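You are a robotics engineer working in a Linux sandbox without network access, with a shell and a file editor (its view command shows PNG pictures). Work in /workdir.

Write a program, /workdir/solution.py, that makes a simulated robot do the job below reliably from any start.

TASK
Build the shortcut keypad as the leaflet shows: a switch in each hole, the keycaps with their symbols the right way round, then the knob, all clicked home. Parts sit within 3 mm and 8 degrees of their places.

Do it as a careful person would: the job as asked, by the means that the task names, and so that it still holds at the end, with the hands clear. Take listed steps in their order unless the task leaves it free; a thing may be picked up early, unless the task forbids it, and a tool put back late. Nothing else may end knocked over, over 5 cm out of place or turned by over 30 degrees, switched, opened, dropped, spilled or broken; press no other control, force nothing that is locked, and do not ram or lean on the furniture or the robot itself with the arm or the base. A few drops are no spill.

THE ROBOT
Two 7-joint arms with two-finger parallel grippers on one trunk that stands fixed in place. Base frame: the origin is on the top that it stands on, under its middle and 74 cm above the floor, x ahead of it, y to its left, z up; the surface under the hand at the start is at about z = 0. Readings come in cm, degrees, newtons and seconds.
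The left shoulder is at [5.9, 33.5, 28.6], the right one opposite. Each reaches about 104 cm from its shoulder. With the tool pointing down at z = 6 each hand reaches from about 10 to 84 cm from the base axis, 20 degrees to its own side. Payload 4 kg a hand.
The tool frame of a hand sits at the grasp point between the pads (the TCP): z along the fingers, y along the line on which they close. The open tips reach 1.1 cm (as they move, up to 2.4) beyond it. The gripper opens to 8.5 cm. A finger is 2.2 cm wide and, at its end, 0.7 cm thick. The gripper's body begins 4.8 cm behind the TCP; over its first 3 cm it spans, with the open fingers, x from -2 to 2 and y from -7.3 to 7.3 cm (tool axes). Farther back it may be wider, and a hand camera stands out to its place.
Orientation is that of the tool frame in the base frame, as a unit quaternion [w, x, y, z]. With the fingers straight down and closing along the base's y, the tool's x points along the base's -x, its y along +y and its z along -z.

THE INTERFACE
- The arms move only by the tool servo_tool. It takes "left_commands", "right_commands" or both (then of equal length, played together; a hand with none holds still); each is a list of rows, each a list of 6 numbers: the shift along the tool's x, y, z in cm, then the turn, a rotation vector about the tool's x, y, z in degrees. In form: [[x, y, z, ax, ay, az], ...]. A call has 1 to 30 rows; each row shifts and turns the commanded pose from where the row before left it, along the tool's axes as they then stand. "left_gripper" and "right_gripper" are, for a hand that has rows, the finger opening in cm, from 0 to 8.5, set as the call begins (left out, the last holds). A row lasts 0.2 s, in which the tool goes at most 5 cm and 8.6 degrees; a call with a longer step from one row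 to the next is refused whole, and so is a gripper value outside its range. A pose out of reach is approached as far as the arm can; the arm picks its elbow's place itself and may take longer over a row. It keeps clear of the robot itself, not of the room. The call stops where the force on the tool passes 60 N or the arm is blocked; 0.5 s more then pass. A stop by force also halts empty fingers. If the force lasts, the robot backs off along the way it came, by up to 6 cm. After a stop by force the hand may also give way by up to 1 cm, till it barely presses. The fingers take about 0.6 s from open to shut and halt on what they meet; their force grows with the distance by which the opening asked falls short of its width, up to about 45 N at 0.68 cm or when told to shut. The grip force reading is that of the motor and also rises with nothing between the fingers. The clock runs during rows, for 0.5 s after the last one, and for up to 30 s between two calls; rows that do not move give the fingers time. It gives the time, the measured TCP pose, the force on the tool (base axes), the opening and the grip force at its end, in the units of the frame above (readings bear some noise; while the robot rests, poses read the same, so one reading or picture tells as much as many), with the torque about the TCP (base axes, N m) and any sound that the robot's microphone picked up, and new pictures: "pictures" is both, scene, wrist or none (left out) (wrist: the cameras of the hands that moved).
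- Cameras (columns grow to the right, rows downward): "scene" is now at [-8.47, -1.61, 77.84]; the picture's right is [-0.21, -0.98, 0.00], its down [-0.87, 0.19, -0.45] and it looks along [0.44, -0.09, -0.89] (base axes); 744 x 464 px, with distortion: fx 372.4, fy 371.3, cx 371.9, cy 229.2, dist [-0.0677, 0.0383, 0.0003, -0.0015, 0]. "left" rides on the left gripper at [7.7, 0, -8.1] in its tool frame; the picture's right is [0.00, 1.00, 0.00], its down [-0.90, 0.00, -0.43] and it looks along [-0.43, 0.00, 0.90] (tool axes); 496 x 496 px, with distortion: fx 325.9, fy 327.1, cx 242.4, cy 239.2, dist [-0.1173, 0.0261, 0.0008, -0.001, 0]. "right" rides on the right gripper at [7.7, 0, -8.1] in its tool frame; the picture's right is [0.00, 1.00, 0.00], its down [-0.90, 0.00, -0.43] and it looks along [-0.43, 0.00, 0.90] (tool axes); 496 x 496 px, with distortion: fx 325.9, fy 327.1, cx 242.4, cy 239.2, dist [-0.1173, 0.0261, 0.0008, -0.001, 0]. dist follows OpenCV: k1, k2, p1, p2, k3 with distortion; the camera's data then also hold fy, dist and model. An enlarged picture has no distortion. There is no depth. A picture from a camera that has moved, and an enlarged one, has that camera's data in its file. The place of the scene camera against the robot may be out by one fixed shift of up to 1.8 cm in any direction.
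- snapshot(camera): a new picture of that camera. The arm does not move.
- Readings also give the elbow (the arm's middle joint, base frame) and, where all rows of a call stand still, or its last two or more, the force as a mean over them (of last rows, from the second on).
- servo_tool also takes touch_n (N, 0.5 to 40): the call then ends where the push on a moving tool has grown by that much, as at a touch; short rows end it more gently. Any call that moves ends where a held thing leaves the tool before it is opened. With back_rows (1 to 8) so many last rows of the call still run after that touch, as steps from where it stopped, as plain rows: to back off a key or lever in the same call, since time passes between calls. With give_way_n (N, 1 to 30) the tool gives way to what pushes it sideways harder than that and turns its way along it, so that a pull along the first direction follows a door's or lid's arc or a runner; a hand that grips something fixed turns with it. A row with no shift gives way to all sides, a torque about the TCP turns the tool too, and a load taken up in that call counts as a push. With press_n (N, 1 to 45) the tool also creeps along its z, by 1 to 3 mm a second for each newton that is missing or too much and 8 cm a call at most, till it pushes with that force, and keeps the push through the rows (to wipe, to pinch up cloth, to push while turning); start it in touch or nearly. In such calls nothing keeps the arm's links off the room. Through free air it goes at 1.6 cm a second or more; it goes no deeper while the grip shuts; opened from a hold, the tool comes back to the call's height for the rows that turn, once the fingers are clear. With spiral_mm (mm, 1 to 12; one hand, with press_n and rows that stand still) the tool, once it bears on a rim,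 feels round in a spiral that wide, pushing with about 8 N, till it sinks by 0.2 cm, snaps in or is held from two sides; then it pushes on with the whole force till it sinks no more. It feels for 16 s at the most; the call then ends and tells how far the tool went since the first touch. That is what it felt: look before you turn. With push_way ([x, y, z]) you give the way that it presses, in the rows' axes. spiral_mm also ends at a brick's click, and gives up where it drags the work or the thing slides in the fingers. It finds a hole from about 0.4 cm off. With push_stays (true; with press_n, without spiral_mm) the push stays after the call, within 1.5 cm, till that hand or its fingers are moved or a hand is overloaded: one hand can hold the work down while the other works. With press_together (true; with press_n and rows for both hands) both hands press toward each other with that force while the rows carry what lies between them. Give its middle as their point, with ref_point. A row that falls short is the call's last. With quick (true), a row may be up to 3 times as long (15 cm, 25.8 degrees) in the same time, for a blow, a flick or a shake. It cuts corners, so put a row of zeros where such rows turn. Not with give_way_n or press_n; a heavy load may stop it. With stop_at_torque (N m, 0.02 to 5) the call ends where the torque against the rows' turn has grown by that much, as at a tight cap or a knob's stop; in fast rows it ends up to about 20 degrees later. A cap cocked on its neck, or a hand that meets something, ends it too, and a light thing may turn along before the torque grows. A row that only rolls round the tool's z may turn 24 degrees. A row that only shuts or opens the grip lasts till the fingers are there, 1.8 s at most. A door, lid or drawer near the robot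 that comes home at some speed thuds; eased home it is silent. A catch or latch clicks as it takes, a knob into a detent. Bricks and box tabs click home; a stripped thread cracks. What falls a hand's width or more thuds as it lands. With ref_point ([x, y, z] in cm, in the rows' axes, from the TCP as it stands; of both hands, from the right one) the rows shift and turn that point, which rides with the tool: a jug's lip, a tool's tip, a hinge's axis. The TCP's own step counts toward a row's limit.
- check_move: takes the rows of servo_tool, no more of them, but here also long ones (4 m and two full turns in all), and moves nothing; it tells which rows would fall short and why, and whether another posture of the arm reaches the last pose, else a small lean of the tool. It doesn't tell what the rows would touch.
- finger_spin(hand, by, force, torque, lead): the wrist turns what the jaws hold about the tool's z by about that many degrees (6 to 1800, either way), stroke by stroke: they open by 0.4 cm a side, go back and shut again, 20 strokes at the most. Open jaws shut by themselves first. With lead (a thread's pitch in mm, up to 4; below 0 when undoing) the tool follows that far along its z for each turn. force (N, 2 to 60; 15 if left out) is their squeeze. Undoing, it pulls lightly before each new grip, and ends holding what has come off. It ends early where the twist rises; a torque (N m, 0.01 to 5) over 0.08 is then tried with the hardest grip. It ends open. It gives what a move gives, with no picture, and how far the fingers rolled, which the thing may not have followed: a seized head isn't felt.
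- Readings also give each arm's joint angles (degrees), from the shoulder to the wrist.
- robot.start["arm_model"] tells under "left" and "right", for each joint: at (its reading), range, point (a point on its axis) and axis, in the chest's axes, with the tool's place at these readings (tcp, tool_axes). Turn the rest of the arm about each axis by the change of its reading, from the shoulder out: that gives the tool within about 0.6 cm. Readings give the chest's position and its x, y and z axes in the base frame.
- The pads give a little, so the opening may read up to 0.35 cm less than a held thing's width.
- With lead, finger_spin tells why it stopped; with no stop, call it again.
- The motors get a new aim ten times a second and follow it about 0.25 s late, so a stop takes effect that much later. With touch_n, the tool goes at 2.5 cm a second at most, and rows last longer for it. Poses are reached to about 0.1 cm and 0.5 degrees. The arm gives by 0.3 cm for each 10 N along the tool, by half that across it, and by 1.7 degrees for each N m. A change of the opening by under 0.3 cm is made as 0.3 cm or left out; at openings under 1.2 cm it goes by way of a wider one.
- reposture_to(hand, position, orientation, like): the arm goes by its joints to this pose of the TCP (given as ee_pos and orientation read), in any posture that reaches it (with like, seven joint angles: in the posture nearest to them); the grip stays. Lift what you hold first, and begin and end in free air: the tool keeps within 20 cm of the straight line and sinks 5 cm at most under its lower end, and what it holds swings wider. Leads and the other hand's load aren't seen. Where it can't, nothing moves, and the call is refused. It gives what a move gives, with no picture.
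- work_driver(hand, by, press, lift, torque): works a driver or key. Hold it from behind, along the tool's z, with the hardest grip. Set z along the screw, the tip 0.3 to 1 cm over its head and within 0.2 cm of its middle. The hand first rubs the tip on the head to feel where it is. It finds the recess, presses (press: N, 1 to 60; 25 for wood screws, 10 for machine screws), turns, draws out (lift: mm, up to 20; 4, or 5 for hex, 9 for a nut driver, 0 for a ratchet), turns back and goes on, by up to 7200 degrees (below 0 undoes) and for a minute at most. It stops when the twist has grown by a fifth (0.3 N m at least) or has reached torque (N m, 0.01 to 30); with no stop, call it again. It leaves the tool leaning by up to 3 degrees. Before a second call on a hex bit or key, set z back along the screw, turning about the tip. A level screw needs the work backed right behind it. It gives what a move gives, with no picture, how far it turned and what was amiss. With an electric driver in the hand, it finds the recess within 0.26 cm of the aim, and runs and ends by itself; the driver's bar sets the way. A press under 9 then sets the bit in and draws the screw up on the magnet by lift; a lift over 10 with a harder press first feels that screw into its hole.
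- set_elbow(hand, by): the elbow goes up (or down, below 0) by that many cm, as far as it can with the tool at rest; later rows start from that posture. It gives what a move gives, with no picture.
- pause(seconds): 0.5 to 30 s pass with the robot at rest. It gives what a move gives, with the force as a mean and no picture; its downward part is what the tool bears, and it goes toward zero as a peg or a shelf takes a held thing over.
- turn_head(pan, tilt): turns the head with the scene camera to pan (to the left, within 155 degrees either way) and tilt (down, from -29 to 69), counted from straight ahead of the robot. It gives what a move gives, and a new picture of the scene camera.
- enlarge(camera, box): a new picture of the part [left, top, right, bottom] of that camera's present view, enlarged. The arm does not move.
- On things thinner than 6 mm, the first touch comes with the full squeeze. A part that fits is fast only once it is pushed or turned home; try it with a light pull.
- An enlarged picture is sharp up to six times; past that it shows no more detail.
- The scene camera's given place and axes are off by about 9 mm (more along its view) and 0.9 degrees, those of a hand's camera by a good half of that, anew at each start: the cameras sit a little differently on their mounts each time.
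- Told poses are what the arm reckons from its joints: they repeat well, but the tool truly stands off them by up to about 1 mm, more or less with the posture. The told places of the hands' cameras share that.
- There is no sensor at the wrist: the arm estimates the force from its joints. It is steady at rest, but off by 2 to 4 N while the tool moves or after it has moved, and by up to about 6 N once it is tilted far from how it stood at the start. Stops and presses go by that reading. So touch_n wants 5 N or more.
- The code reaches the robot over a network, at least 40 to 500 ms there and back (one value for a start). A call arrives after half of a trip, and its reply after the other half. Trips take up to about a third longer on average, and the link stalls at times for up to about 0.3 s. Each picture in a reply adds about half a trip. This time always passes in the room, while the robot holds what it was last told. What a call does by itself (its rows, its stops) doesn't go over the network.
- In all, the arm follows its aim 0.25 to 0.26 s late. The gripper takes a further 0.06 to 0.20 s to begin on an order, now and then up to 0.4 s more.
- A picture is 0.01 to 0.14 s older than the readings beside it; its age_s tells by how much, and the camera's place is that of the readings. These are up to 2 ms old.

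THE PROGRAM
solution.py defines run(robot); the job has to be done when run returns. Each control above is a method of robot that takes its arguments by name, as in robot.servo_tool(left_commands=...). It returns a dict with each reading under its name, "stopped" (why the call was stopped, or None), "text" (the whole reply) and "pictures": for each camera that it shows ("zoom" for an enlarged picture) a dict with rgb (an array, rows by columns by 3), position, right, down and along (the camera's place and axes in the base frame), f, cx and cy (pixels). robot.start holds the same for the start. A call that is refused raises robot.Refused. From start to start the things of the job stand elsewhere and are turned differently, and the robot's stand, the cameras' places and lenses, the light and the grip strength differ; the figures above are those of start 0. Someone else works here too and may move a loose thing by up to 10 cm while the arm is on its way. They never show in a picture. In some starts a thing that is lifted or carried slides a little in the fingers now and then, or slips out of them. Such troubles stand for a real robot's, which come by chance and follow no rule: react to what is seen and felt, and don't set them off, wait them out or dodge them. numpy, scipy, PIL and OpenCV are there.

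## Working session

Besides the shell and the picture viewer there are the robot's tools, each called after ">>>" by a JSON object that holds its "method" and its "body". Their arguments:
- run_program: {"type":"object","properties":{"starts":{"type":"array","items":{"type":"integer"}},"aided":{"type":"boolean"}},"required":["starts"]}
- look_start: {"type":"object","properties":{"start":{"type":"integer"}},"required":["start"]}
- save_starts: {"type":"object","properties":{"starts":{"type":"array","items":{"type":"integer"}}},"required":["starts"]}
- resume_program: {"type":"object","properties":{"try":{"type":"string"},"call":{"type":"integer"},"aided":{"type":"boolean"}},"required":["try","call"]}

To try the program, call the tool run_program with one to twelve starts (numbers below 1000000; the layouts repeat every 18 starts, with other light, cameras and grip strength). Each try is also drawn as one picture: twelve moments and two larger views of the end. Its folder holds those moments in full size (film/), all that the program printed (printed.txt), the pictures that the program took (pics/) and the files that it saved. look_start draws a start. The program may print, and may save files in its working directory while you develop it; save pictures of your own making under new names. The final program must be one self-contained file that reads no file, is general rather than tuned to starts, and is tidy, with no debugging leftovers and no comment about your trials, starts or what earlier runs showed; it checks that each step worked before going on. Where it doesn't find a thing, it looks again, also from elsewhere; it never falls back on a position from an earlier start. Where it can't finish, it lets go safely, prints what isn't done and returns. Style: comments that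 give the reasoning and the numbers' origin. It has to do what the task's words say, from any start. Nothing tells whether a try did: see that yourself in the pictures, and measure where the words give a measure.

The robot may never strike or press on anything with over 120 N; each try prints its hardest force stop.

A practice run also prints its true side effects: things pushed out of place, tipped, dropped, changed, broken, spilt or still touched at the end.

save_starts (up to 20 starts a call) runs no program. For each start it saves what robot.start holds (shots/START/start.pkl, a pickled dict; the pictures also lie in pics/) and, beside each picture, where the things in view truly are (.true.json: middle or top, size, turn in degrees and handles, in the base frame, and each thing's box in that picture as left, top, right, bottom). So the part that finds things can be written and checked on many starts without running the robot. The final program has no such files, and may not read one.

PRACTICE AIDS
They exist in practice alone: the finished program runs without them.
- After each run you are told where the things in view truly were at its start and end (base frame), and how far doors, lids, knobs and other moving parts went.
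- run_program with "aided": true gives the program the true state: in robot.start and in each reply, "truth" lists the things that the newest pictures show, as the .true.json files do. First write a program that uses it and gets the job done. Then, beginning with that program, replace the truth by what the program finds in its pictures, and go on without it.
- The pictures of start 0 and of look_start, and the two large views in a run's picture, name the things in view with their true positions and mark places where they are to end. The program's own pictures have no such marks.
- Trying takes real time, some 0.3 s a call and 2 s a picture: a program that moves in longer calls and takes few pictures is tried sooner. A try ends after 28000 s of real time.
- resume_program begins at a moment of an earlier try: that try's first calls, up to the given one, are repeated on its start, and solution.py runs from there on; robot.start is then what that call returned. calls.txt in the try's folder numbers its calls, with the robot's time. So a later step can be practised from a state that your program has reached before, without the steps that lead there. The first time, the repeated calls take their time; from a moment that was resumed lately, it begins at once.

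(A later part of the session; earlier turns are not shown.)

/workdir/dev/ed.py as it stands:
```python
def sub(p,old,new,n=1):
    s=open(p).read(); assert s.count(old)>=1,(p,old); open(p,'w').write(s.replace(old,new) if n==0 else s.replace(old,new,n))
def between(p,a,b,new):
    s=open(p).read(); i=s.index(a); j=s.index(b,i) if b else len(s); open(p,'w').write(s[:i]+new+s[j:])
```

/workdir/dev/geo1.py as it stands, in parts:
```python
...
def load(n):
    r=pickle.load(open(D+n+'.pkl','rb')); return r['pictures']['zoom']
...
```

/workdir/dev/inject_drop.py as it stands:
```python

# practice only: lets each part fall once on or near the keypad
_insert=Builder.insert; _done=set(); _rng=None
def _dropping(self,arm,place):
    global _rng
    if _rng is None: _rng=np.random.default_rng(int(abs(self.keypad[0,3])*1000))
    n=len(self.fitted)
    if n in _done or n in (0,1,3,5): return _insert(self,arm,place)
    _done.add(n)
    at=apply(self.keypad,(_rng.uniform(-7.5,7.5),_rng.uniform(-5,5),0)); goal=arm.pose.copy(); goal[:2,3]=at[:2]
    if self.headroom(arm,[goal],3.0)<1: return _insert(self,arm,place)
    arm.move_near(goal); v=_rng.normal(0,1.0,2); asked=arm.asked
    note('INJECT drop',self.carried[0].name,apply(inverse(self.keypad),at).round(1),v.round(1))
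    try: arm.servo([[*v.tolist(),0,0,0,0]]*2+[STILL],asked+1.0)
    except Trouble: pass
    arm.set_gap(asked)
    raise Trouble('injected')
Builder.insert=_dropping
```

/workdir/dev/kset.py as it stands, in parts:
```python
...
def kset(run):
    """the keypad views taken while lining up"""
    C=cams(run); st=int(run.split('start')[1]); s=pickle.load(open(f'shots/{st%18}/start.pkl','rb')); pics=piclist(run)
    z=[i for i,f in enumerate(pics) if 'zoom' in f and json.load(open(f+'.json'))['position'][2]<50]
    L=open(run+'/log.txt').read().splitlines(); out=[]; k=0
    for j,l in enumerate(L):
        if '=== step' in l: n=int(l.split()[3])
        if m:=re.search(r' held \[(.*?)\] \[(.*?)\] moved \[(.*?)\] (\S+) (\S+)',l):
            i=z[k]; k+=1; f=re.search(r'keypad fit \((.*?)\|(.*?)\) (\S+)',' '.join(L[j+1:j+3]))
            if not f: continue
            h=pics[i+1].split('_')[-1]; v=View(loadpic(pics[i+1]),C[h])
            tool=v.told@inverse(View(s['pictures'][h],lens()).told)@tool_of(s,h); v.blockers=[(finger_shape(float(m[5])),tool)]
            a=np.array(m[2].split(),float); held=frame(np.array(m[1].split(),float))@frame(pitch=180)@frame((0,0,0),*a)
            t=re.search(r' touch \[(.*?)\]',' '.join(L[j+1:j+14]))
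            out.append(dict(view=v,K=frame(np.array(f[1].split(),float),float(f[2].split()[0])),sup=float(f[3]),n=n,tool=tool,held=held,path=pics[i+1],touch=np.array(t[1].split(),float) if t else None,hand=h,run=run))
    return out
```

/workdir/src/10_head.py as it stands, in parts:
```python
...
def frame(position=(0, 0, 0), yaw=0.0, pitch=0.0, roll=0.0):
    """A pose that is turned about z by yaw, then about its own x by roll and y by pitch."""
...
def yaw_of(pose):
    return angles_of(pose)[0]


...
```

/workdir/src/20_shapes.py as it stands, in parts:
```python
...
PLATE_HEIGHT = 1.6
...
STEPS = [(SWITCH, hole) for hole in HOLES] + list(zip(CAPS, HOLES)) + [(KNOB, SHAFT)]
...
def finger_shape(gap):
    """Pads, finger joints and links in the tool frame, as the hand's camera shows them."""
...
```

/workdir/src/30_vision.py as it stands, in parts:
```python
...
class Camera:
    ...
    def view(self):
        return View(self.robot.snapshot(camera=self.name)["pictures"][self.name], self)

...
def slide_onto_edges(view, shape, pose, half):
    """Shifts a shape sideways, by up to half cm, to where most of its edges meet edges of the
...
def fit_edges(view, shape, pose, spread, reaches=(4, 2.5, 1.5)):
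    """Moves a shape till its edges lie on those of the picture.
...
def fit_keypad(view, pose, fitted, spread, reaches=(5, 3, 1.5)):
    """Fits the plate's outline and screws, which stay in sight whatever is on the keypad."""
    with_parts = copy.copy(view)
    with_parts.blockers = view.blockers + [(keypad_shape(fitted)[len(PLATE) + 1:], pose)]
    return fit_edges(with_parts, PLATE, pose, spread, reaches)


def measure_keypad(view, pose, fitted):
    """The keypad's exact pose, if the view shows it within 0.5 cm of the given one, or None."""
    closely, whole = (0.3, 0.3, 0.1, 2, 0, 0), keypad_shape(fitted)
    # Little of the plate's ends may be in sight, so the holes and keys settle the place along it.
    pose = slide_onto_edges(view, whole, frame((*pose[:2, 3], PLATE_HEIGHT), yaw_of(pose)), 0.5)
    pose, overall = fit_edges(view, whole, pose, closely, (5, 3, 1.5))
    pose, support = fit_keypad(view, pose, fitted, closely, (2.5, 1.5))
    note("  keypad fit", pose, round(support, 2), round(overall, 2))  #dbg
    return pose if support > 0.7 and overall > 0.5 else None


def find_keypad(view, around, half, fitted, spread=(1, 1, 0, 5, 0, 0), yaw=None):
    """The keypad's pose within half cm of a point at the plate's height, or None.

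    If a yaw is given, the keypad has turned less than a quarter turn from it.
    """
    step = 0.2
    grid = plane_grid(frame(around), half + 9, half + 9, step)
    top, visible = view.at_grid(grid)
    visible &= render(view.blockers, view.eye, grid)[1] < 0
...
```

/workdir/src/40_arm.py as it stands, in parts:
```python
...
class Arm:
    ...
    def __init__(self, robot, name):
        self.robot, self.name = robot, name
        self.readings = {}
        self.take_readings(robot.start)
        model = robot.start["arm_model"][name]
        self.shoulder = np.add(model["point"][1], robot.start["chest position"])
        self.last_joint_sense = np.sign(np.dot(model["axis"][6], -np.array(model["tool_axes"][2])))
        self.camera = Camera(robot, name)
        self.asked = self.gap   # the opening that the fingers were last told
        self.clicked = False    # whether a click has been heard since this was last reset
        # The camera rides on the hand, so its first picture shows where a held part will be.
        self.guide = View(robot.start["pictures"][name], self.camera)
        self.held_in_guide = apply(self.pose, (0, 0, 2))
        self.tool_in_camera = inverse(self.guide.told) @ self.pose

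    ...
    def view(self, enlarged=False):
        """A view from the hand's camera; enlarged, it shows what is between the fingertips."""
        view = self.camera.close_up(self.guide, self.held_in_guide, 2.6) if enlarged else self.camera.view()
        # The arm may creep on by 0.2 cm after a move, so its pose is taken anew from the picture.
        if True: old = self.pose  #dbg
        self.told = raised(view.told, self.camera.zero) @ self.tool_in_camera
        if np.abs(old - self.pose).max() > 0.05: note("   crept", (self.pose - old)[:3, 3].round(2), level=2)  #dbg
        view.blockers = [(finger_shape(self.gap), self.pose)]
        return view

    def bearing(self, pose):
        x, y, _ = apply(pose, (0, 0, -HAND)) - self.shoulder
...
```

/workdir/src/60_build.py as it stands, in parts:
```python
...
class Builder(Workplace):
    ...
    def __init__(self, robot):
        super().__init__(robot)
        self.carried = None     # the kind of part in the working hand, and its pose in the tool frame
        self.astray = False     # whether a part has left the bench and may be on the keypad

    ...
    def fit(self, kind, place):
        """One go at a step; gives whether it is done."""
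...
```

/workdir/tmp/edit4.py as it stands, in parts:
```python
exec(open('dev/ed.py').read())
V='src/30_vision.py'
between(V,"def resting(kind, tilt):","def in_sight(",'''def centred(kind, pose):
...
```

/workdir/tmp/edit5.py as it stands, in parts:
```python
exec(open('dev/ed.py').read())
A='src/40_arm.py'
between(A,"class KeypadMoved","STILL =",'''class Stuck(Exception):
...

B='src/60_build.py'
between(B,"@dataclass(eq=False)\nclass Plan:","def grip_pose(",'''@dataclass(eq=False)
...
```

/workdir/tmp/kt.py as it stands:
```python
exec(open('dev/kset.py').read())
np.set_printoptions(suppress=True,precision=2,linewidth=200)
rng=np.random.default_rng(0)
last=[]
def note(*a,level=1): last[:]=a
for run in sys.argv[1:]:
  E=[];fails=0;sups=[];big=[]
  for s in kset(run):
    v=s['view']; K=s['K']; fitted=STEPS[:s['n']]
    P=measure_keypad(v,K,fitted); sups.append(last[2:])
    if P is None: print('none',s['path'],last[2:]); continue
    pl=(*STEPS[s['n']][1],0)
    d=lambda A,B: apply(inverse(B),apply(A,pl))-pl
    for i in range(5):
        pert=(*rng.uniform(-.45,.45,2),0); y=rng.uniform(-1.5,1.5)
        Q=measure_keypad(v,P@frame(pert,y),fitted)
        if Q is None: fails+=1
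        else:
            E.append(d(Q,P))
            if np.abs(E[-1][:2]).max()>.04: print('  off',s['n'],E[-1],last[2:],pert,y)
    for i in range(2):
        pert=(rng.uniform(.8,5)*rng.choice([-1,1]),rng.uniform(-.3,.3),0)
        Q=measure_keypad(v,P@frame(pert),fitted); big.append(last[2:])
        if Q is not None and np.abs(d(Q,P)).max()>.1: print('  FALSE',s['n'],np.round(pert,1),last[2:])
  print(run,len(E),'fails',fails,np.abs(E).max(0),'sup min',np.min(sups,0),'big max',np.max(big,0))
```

View /workdir/tmp/m.png

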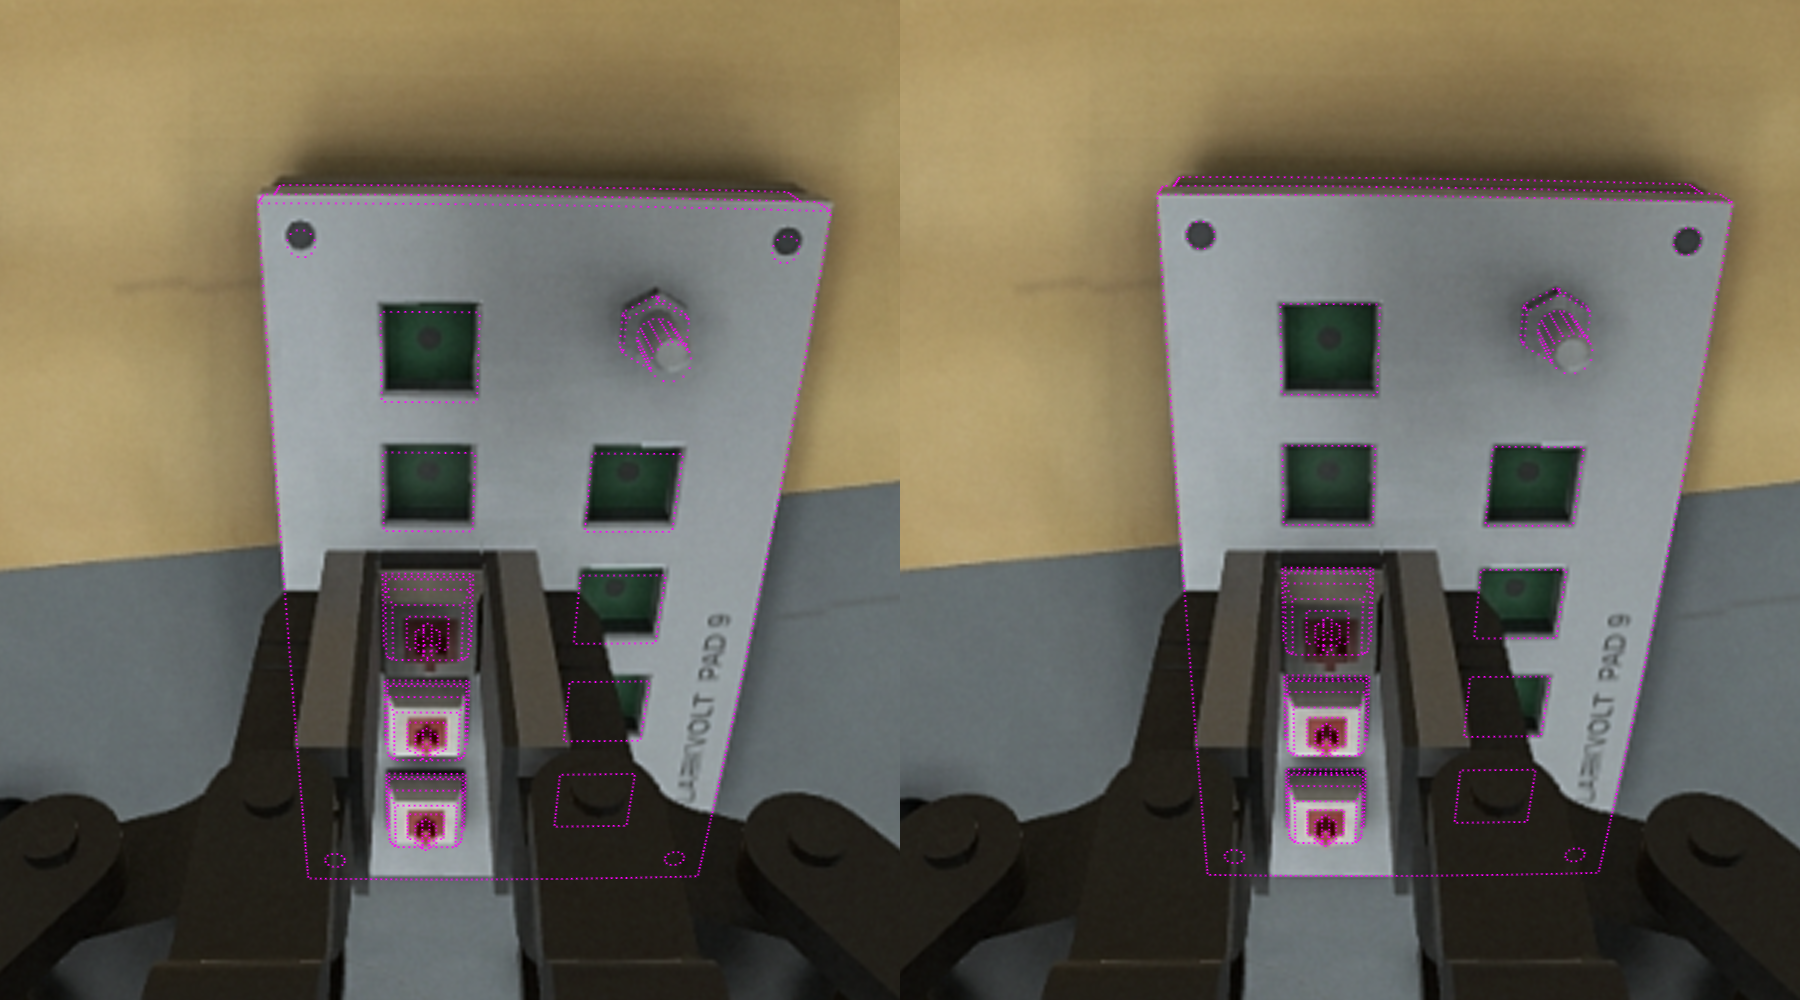

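```bash
cd /workdir && cat > tmp/e.py <<'EOF'
exec(open('dev/ed.py').read())
V='src/30_vision.py'
between(V,'    # Little of the plate','def find_keypad','''    # Little of the plate's ends may be in sight, so the holes and keys settle the place along it.
    rough = slide_onto_edges(view, whole, frame((*pose[:2, 3], PLATE_HEIGHT), yaw_of(pose)), 0.5)
    fits = []
    # An end of the plate shows two edges close together, and a fit can lock onto the wrong one.
    for along in (-0.15, 0, 0.15):
        pose, overall = fit_edges(view, whole, rough @ frame((along, 0, 0)), closely)
        fits.append((*fit_keypad(view, pose, fitted, closely, (2.5, 1.5)), overall))
    pose, support, overall = max(fits, key=lambda fit: fit[1] + fit[2])
    note("  keypad fit", pose, round(support, 2), round(overall, 2))  #dbg
    return pose if support > 0.75 and overall > 0.55 else None


''')
A='src/40_arm.py'
sub(A,'''        self.clicked = False    #''','''        self.load = None        # the kind of part in the fingers, and its pose in the tool frame
        self.clicked = False    #''')
sub(A,'''        view.blockers = [(finger_shape(self.gap), self.pose)]
''','''        view.blockers = [(finger_shape(self.gap), self.pose)]
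        if self.load and not enlarged:
            view.blockers.append((self.load[0].shape, self.pose @ self.load[1]))
''')
B='src/60_build.py'
sub(B,'''        self.carried = None     # the kind of part in the working hand, and its pose in the tool frame
''','')
sub(B,'self.carried','arm.load',0)
sub('dev/inject_drop.py','self.carried','arm.load',0)
sub('dev/kset.py',"            t=re.search","            v.blockers.append((STEPS[n][0].shape,tool@held))\n            t=re.search")
EOF
python tmp/e.py; grep -n "arm.load" src/60_build.py; python tmp/kt.py runs/017_start8 runs/016_start6 runs/016_start5 runs/017_start7 runs/017_start4 runs/016_start1
```

```text
226:        arm.load, self.astray = (part.kind, held), True
266:        kind, held = arm.load
287:        arm.load = kind, inverse(arm.pose) @ pose
288:        return arm.load[1]
292:        kind, held = arm.load
304:        kind, held = arm.load
317:        arm.load = None
325:            kind, held = arm.load[0], self.measure_held(arm)
345:        kind = arm.load[0]
437:        if arm.load is not None and arm.holding:
runs/017_start8 35 fails 0 [0. 0. 0.] sup min [0.97 0.78] big max [0.76 0.67]
  FALSE 10 [ 2.2 -0.2  0. ] [0.82, 0.61]
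  FALSE 17 [-2.4  0.3  0. ] [0.83, 0.61]
runs/016_start6 95 fails 0 [0.01 0.   0.  ] sup min [0.8  0.64] big max [0.84 0.74]
  FALSE 14 [-2.6  0.2  0. ] [0.78, 0.75]
runs/016_start5 95 fails 0 [0. 0. 0.] sup min [0.97 0.69] big max [0.99 0.86]
  FALSE 6 [-1.9  0.   0. ] [0.76, 0.75]
runs/017_start7 40 fails 0 [0. 0. 0.] sup min [0.91 0.73] big max [0.98 0.75]
  FALSE 5 [1.9 0.1 0. ] [0.78, 0.69]
  FALSE 6 [ 1.8 -0.2  0. ] [0.8, 0.58]
  FALSE 6 [ 2.8 -0.2  0. ] [0.8, 0.58]
  FALSE 8 [-1.9 -0.3  0. ] [0.76, 0.64]
runs/017_start4 75 fails 0 [0. 0. 0.] sup min [0.93 0.71] big max [0.94 0.82]
  FALSE 9 [-0.8 -0.2  0. ] [0.9, 0.67]
  FALSE 9 [1.8 0.1 0. ] [0.76, 0.82]
runs/016_start1 50 fails 0 [0. 0. 0.] sup min [0.96 0.74] big max [0.9  0.82]
```

```bash
cd /workdir && python dev/story.py runs/017_start4 runs/017_start7 runs/017_start8 | cut -c1-420; awk '/=== step 15/,0' runs/017_start4/log.txt | grep -v "~" | cut -c1-220 | sed -n 8,40p
```

```text
## runs/017_start4  2034  END cpu 239.34825889
[2 switch] home DROP(-3.6,-3.2) home
[4 switch] home DROP(3.2,0.) stray(z1.65 s0.92) pinch1.63 home
[6 switch] home DROP(-6.1,-2.9) stray(z1.59 s0.85) pinch1.72 home
[7 switch] home DROP(3.9,4.9) home
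[8 switch] survey home DROP(-3.6,0.3) pinch1.68/98 aside/100 home
[9 red] home DROP(2.2,-0.9) stray(z3.21 s0.79) pinch1.99/170 !fingers did not get red keycap! stray(z2.96 s0.85) pinch1.96/178 aside/179 aside/96 home
[10 green] home DROP(-0.8,-3.2) stray(z1.70 s0.9) pinch1.95 home
[11 yellow] home DROP(6.4,-1.7) stray(z0.10 s0.91) pinch1.96 home
[12 black] home DROP(4.5,-1.4) stray(z0.83 s0.92) pinch1.46/94 aside/94 home
[13 blue] home DROP(7.4,4.4) stray(z1.55 s0.94) pinch1.97 home
[14 white] home DROP(2.,2.2) stray(z3.68 s0.92) pinch1.93 home
[15 orange] home DROP(-1.9,3.8) aside/-179 pinch1.56/95 pinch1.43/95 pinch1.43/95 pinch1.45/96 pinch1.46/96 pinch1.41/94 pinch1.45/96 pinch1.42/94 pinch1.44/95
## runs/017_start7  2095  END cpu 354.952509955
[2 switch] home DROP(-6.1,-1.8) home
[4 switch] home DROP(0.3,-4.3) home
[6 switch] home DROP(0.4,3.1) home
[7 switch] home DROP(2.5,2.) home
[8 switch] survey !there is no way to grip switch and take it! survey !there is no way to grip switch and take it! survey !there is no way to grip switch and take it! survey !there is no way to grip switch and take it! survey !there is no way to grip switch and take it! survey !there is no way to grip switch and take it! survey !there is no way to grip switch and take it! survey !there is no way to grip switch and ta
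## runs/017_start8  2813  END cpu 442.599311665
[0 switch] home spiral0.07 <keypad found (18.25>
[2 switch] home DROP(2.2,4.9) home
[4 switch] home DROP(2.4,4.8) home
[5 switch] home spiral0.04
[6 switch] home DROP(7.1,4.7) aside/99 home spiral-0. <keypad found (17.44>
[7 switch] pinch1.72/102 aside/99 !switch does not lie as expected! survey survey survey !there is no way to grip switch and take it! survey survey survey !there is no way to grip switch and take it! survey survey survey !there is no way to grip switch and take it! survey survey survey !there is no way to grip switch and take it! survey survey survey !there is no way to grip switch and take it! survey survey survey !
 1694  TROUBLE Trouble('injected')
 1699    keypad fit (29.49 -8.75 1.62 | 25.0 -0.0 -0.0) 1.0 0.73
 1699    home? orange keycap [-0.06 -0.07  0.1 ] 0.9 (1.0, 0.39, [0.11])
 1703    keypad fit (29.47 -8.77 1.62 | 25.0 0.0 0.0) 1.0 0.71
 1703    home? orange keycap [ 0.01 -0.    0.1 ] -0.1 (1.0, 0.56, [0.08])
 1708    keypad fit (29.46 -8.74 1.63 | 25.0 -0.0 -0.0) 1.0 0.71
 1709    home? orange keycap [-0.03 -0.01  0.1 ] 1.4 (1.0, 0.5, [0.21])
 1713     elbow 9.1 1.3 [-0.02  0.05 -0.01 -0.32  0.    0.  ]
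 1714    keypad fit (29.46 -8.76 1.62 | 25.0 0.0 0.0) 1.0 0.72
 1714    home? orange keycap [ 0.04 -0.07  0.1 ] 1.0 (1.0, 0.55, [0.15])
 1720    keypad fit (29.47 -8.77 1.59 | 25.0 -0.0 -0.0) 1.0 0.75
 1720    home? orange keycap [ 0.06 -0.03  0.1 ] -2.2 (1.0, 0.71, [0.11])
 1722  plan right orange keycap (18.36 -0.59 1.28 | 32.9 -179.4 0.5) grip (19.15 -0.07 2.62 | -147.1 140.0 0.0) to (33.31 -19.59 1.85 | -65.0 -130.0 0.0) aside 284
 1725    seen [('ora', [18.3, -0.6], 0.92)] [(0.83, 0.93, [0.99])]
 1726  plan right orange keycap (18.32 -0.61 1.33 | 32.6 -179.6 0.4) grip (19.12 -0.10 2.68 | -147.4 140.0 0.0) to (33.31 -19.60 1.85 | -65.0 -130.0 0.0) aside 281
 1731    bench 0.03
 1733    gripped (19.08 -0.14 2.71 | -147.1 140.3 0.1) 1.8 17.3 [-2.3, 1.2, 0.7]
 1746     elbow 16.9 1.5 [-0.02 -0.   -0.03 -0.13 -0.19 -0.25]
 1760  plan right orange keycap (32.52 -18.48 0.96 | 108.6 95.7 1.9) grip (32.32 -17.89 2.64 | -165.0 -180.0 0.0) to (26.48 0.18 2.64 | -165.0 180.0 0.0) pinch 1.52 457
 1764    seen [('ora', [32.4, -17.9], 0.88)] [(0.71, 0.94, [0.98])]
 1766  plan right orange keycap (32.59 -18.47 0.98 | 109.9 95.6 -0.2) grip (32.38 -17.89 2.65 | -165.0 -180.0 0.0) to (26.48 0.18 2.62 | -165.0 180.0 0.0) pinch 1.56 467
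 1774    gripped (32.32 -17.90 2.67 | -165.1 -179.7 0.2) 1.22 21.1 [-1.6, 1.9, 2.9]
 1791  plan right orange keycap (26.61 -0.45 0.97 | 105.9 96.1 0.0) grip (26.44 0.15 2.64 | -165.0 -180.0 0.0) to (26.48 0.19 2.61 | -165.0 180.0 0.0) pinch 1.46 438
 1793    seen [('ora', [26.5, 0.2], 0.92)] [(0.83, 0.94, [0.99])]
 1796  plan right orange keycap (26.62 -0.45 0.98 | 105.2 95.9 -0.3) grip (26.45 0.15 2.66 | -165.0 -180.0 0.0) to (26.48 0.19 2.62 | -165.0 180.0 0.0) pinch 1.43 430
 1805    gripped (26.39 0.15 2.58 | -165.1 -179.8 0.0) 1.22 25.4 [-0.9, 1.3, 2.5]
 1822  plan right orange keycap (26.70 -0.35 0.99 | 104.8 96.0 -0.1) grip (26.54 0.25 2.66 | -165.0 -180.0 0.0) to (26.48 0.19 2.61 | -165.0 180.0 0.0) pinch 1.44 431
 1824    seen [('ora', [26.6, 0.3], 0.92)] [(0.83, 0.96, [0.99])]
 1827  plan right orange keycap (26.73 -0.32 0.99 | 104.5 95.6 -0.3) grip (26.57 0.28 2.67 | -165.0 -180.0 0.0) to (26.48 0.19 2.62 | -165.0 180.0 0.0) pinch 1.43 430
 1837    gripped (26.62 0.30 2.60 | -164.8 179.8 -0.0) 1.22 25.1 [-0.9, 1.5, 3.1]
 1853  plan right orange keycap (26.59 -0.42 0.97 | 105.1 95.6 -0.3) grip (26.43 0.18 2.65 | -165.0 -180.0 0.0) to (26.48 0.19 2.62 | -165.0 180.0 0.0) pinch 1.42 427
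 1855    seen [('ora', [26.4, 0.2], 0.92)] [(0.82, 0.93, [0.99])]
 1858  plan right orange keycap (26.58 -0.40 0.96 | 105.7 96.0 -0.1) grip (26.41 0.19 2.64 | -165.0 -180.0 0.0) to (26.48 0.19 2.61 | -165.0 180.0 0.0) pinch 1.45 435
```

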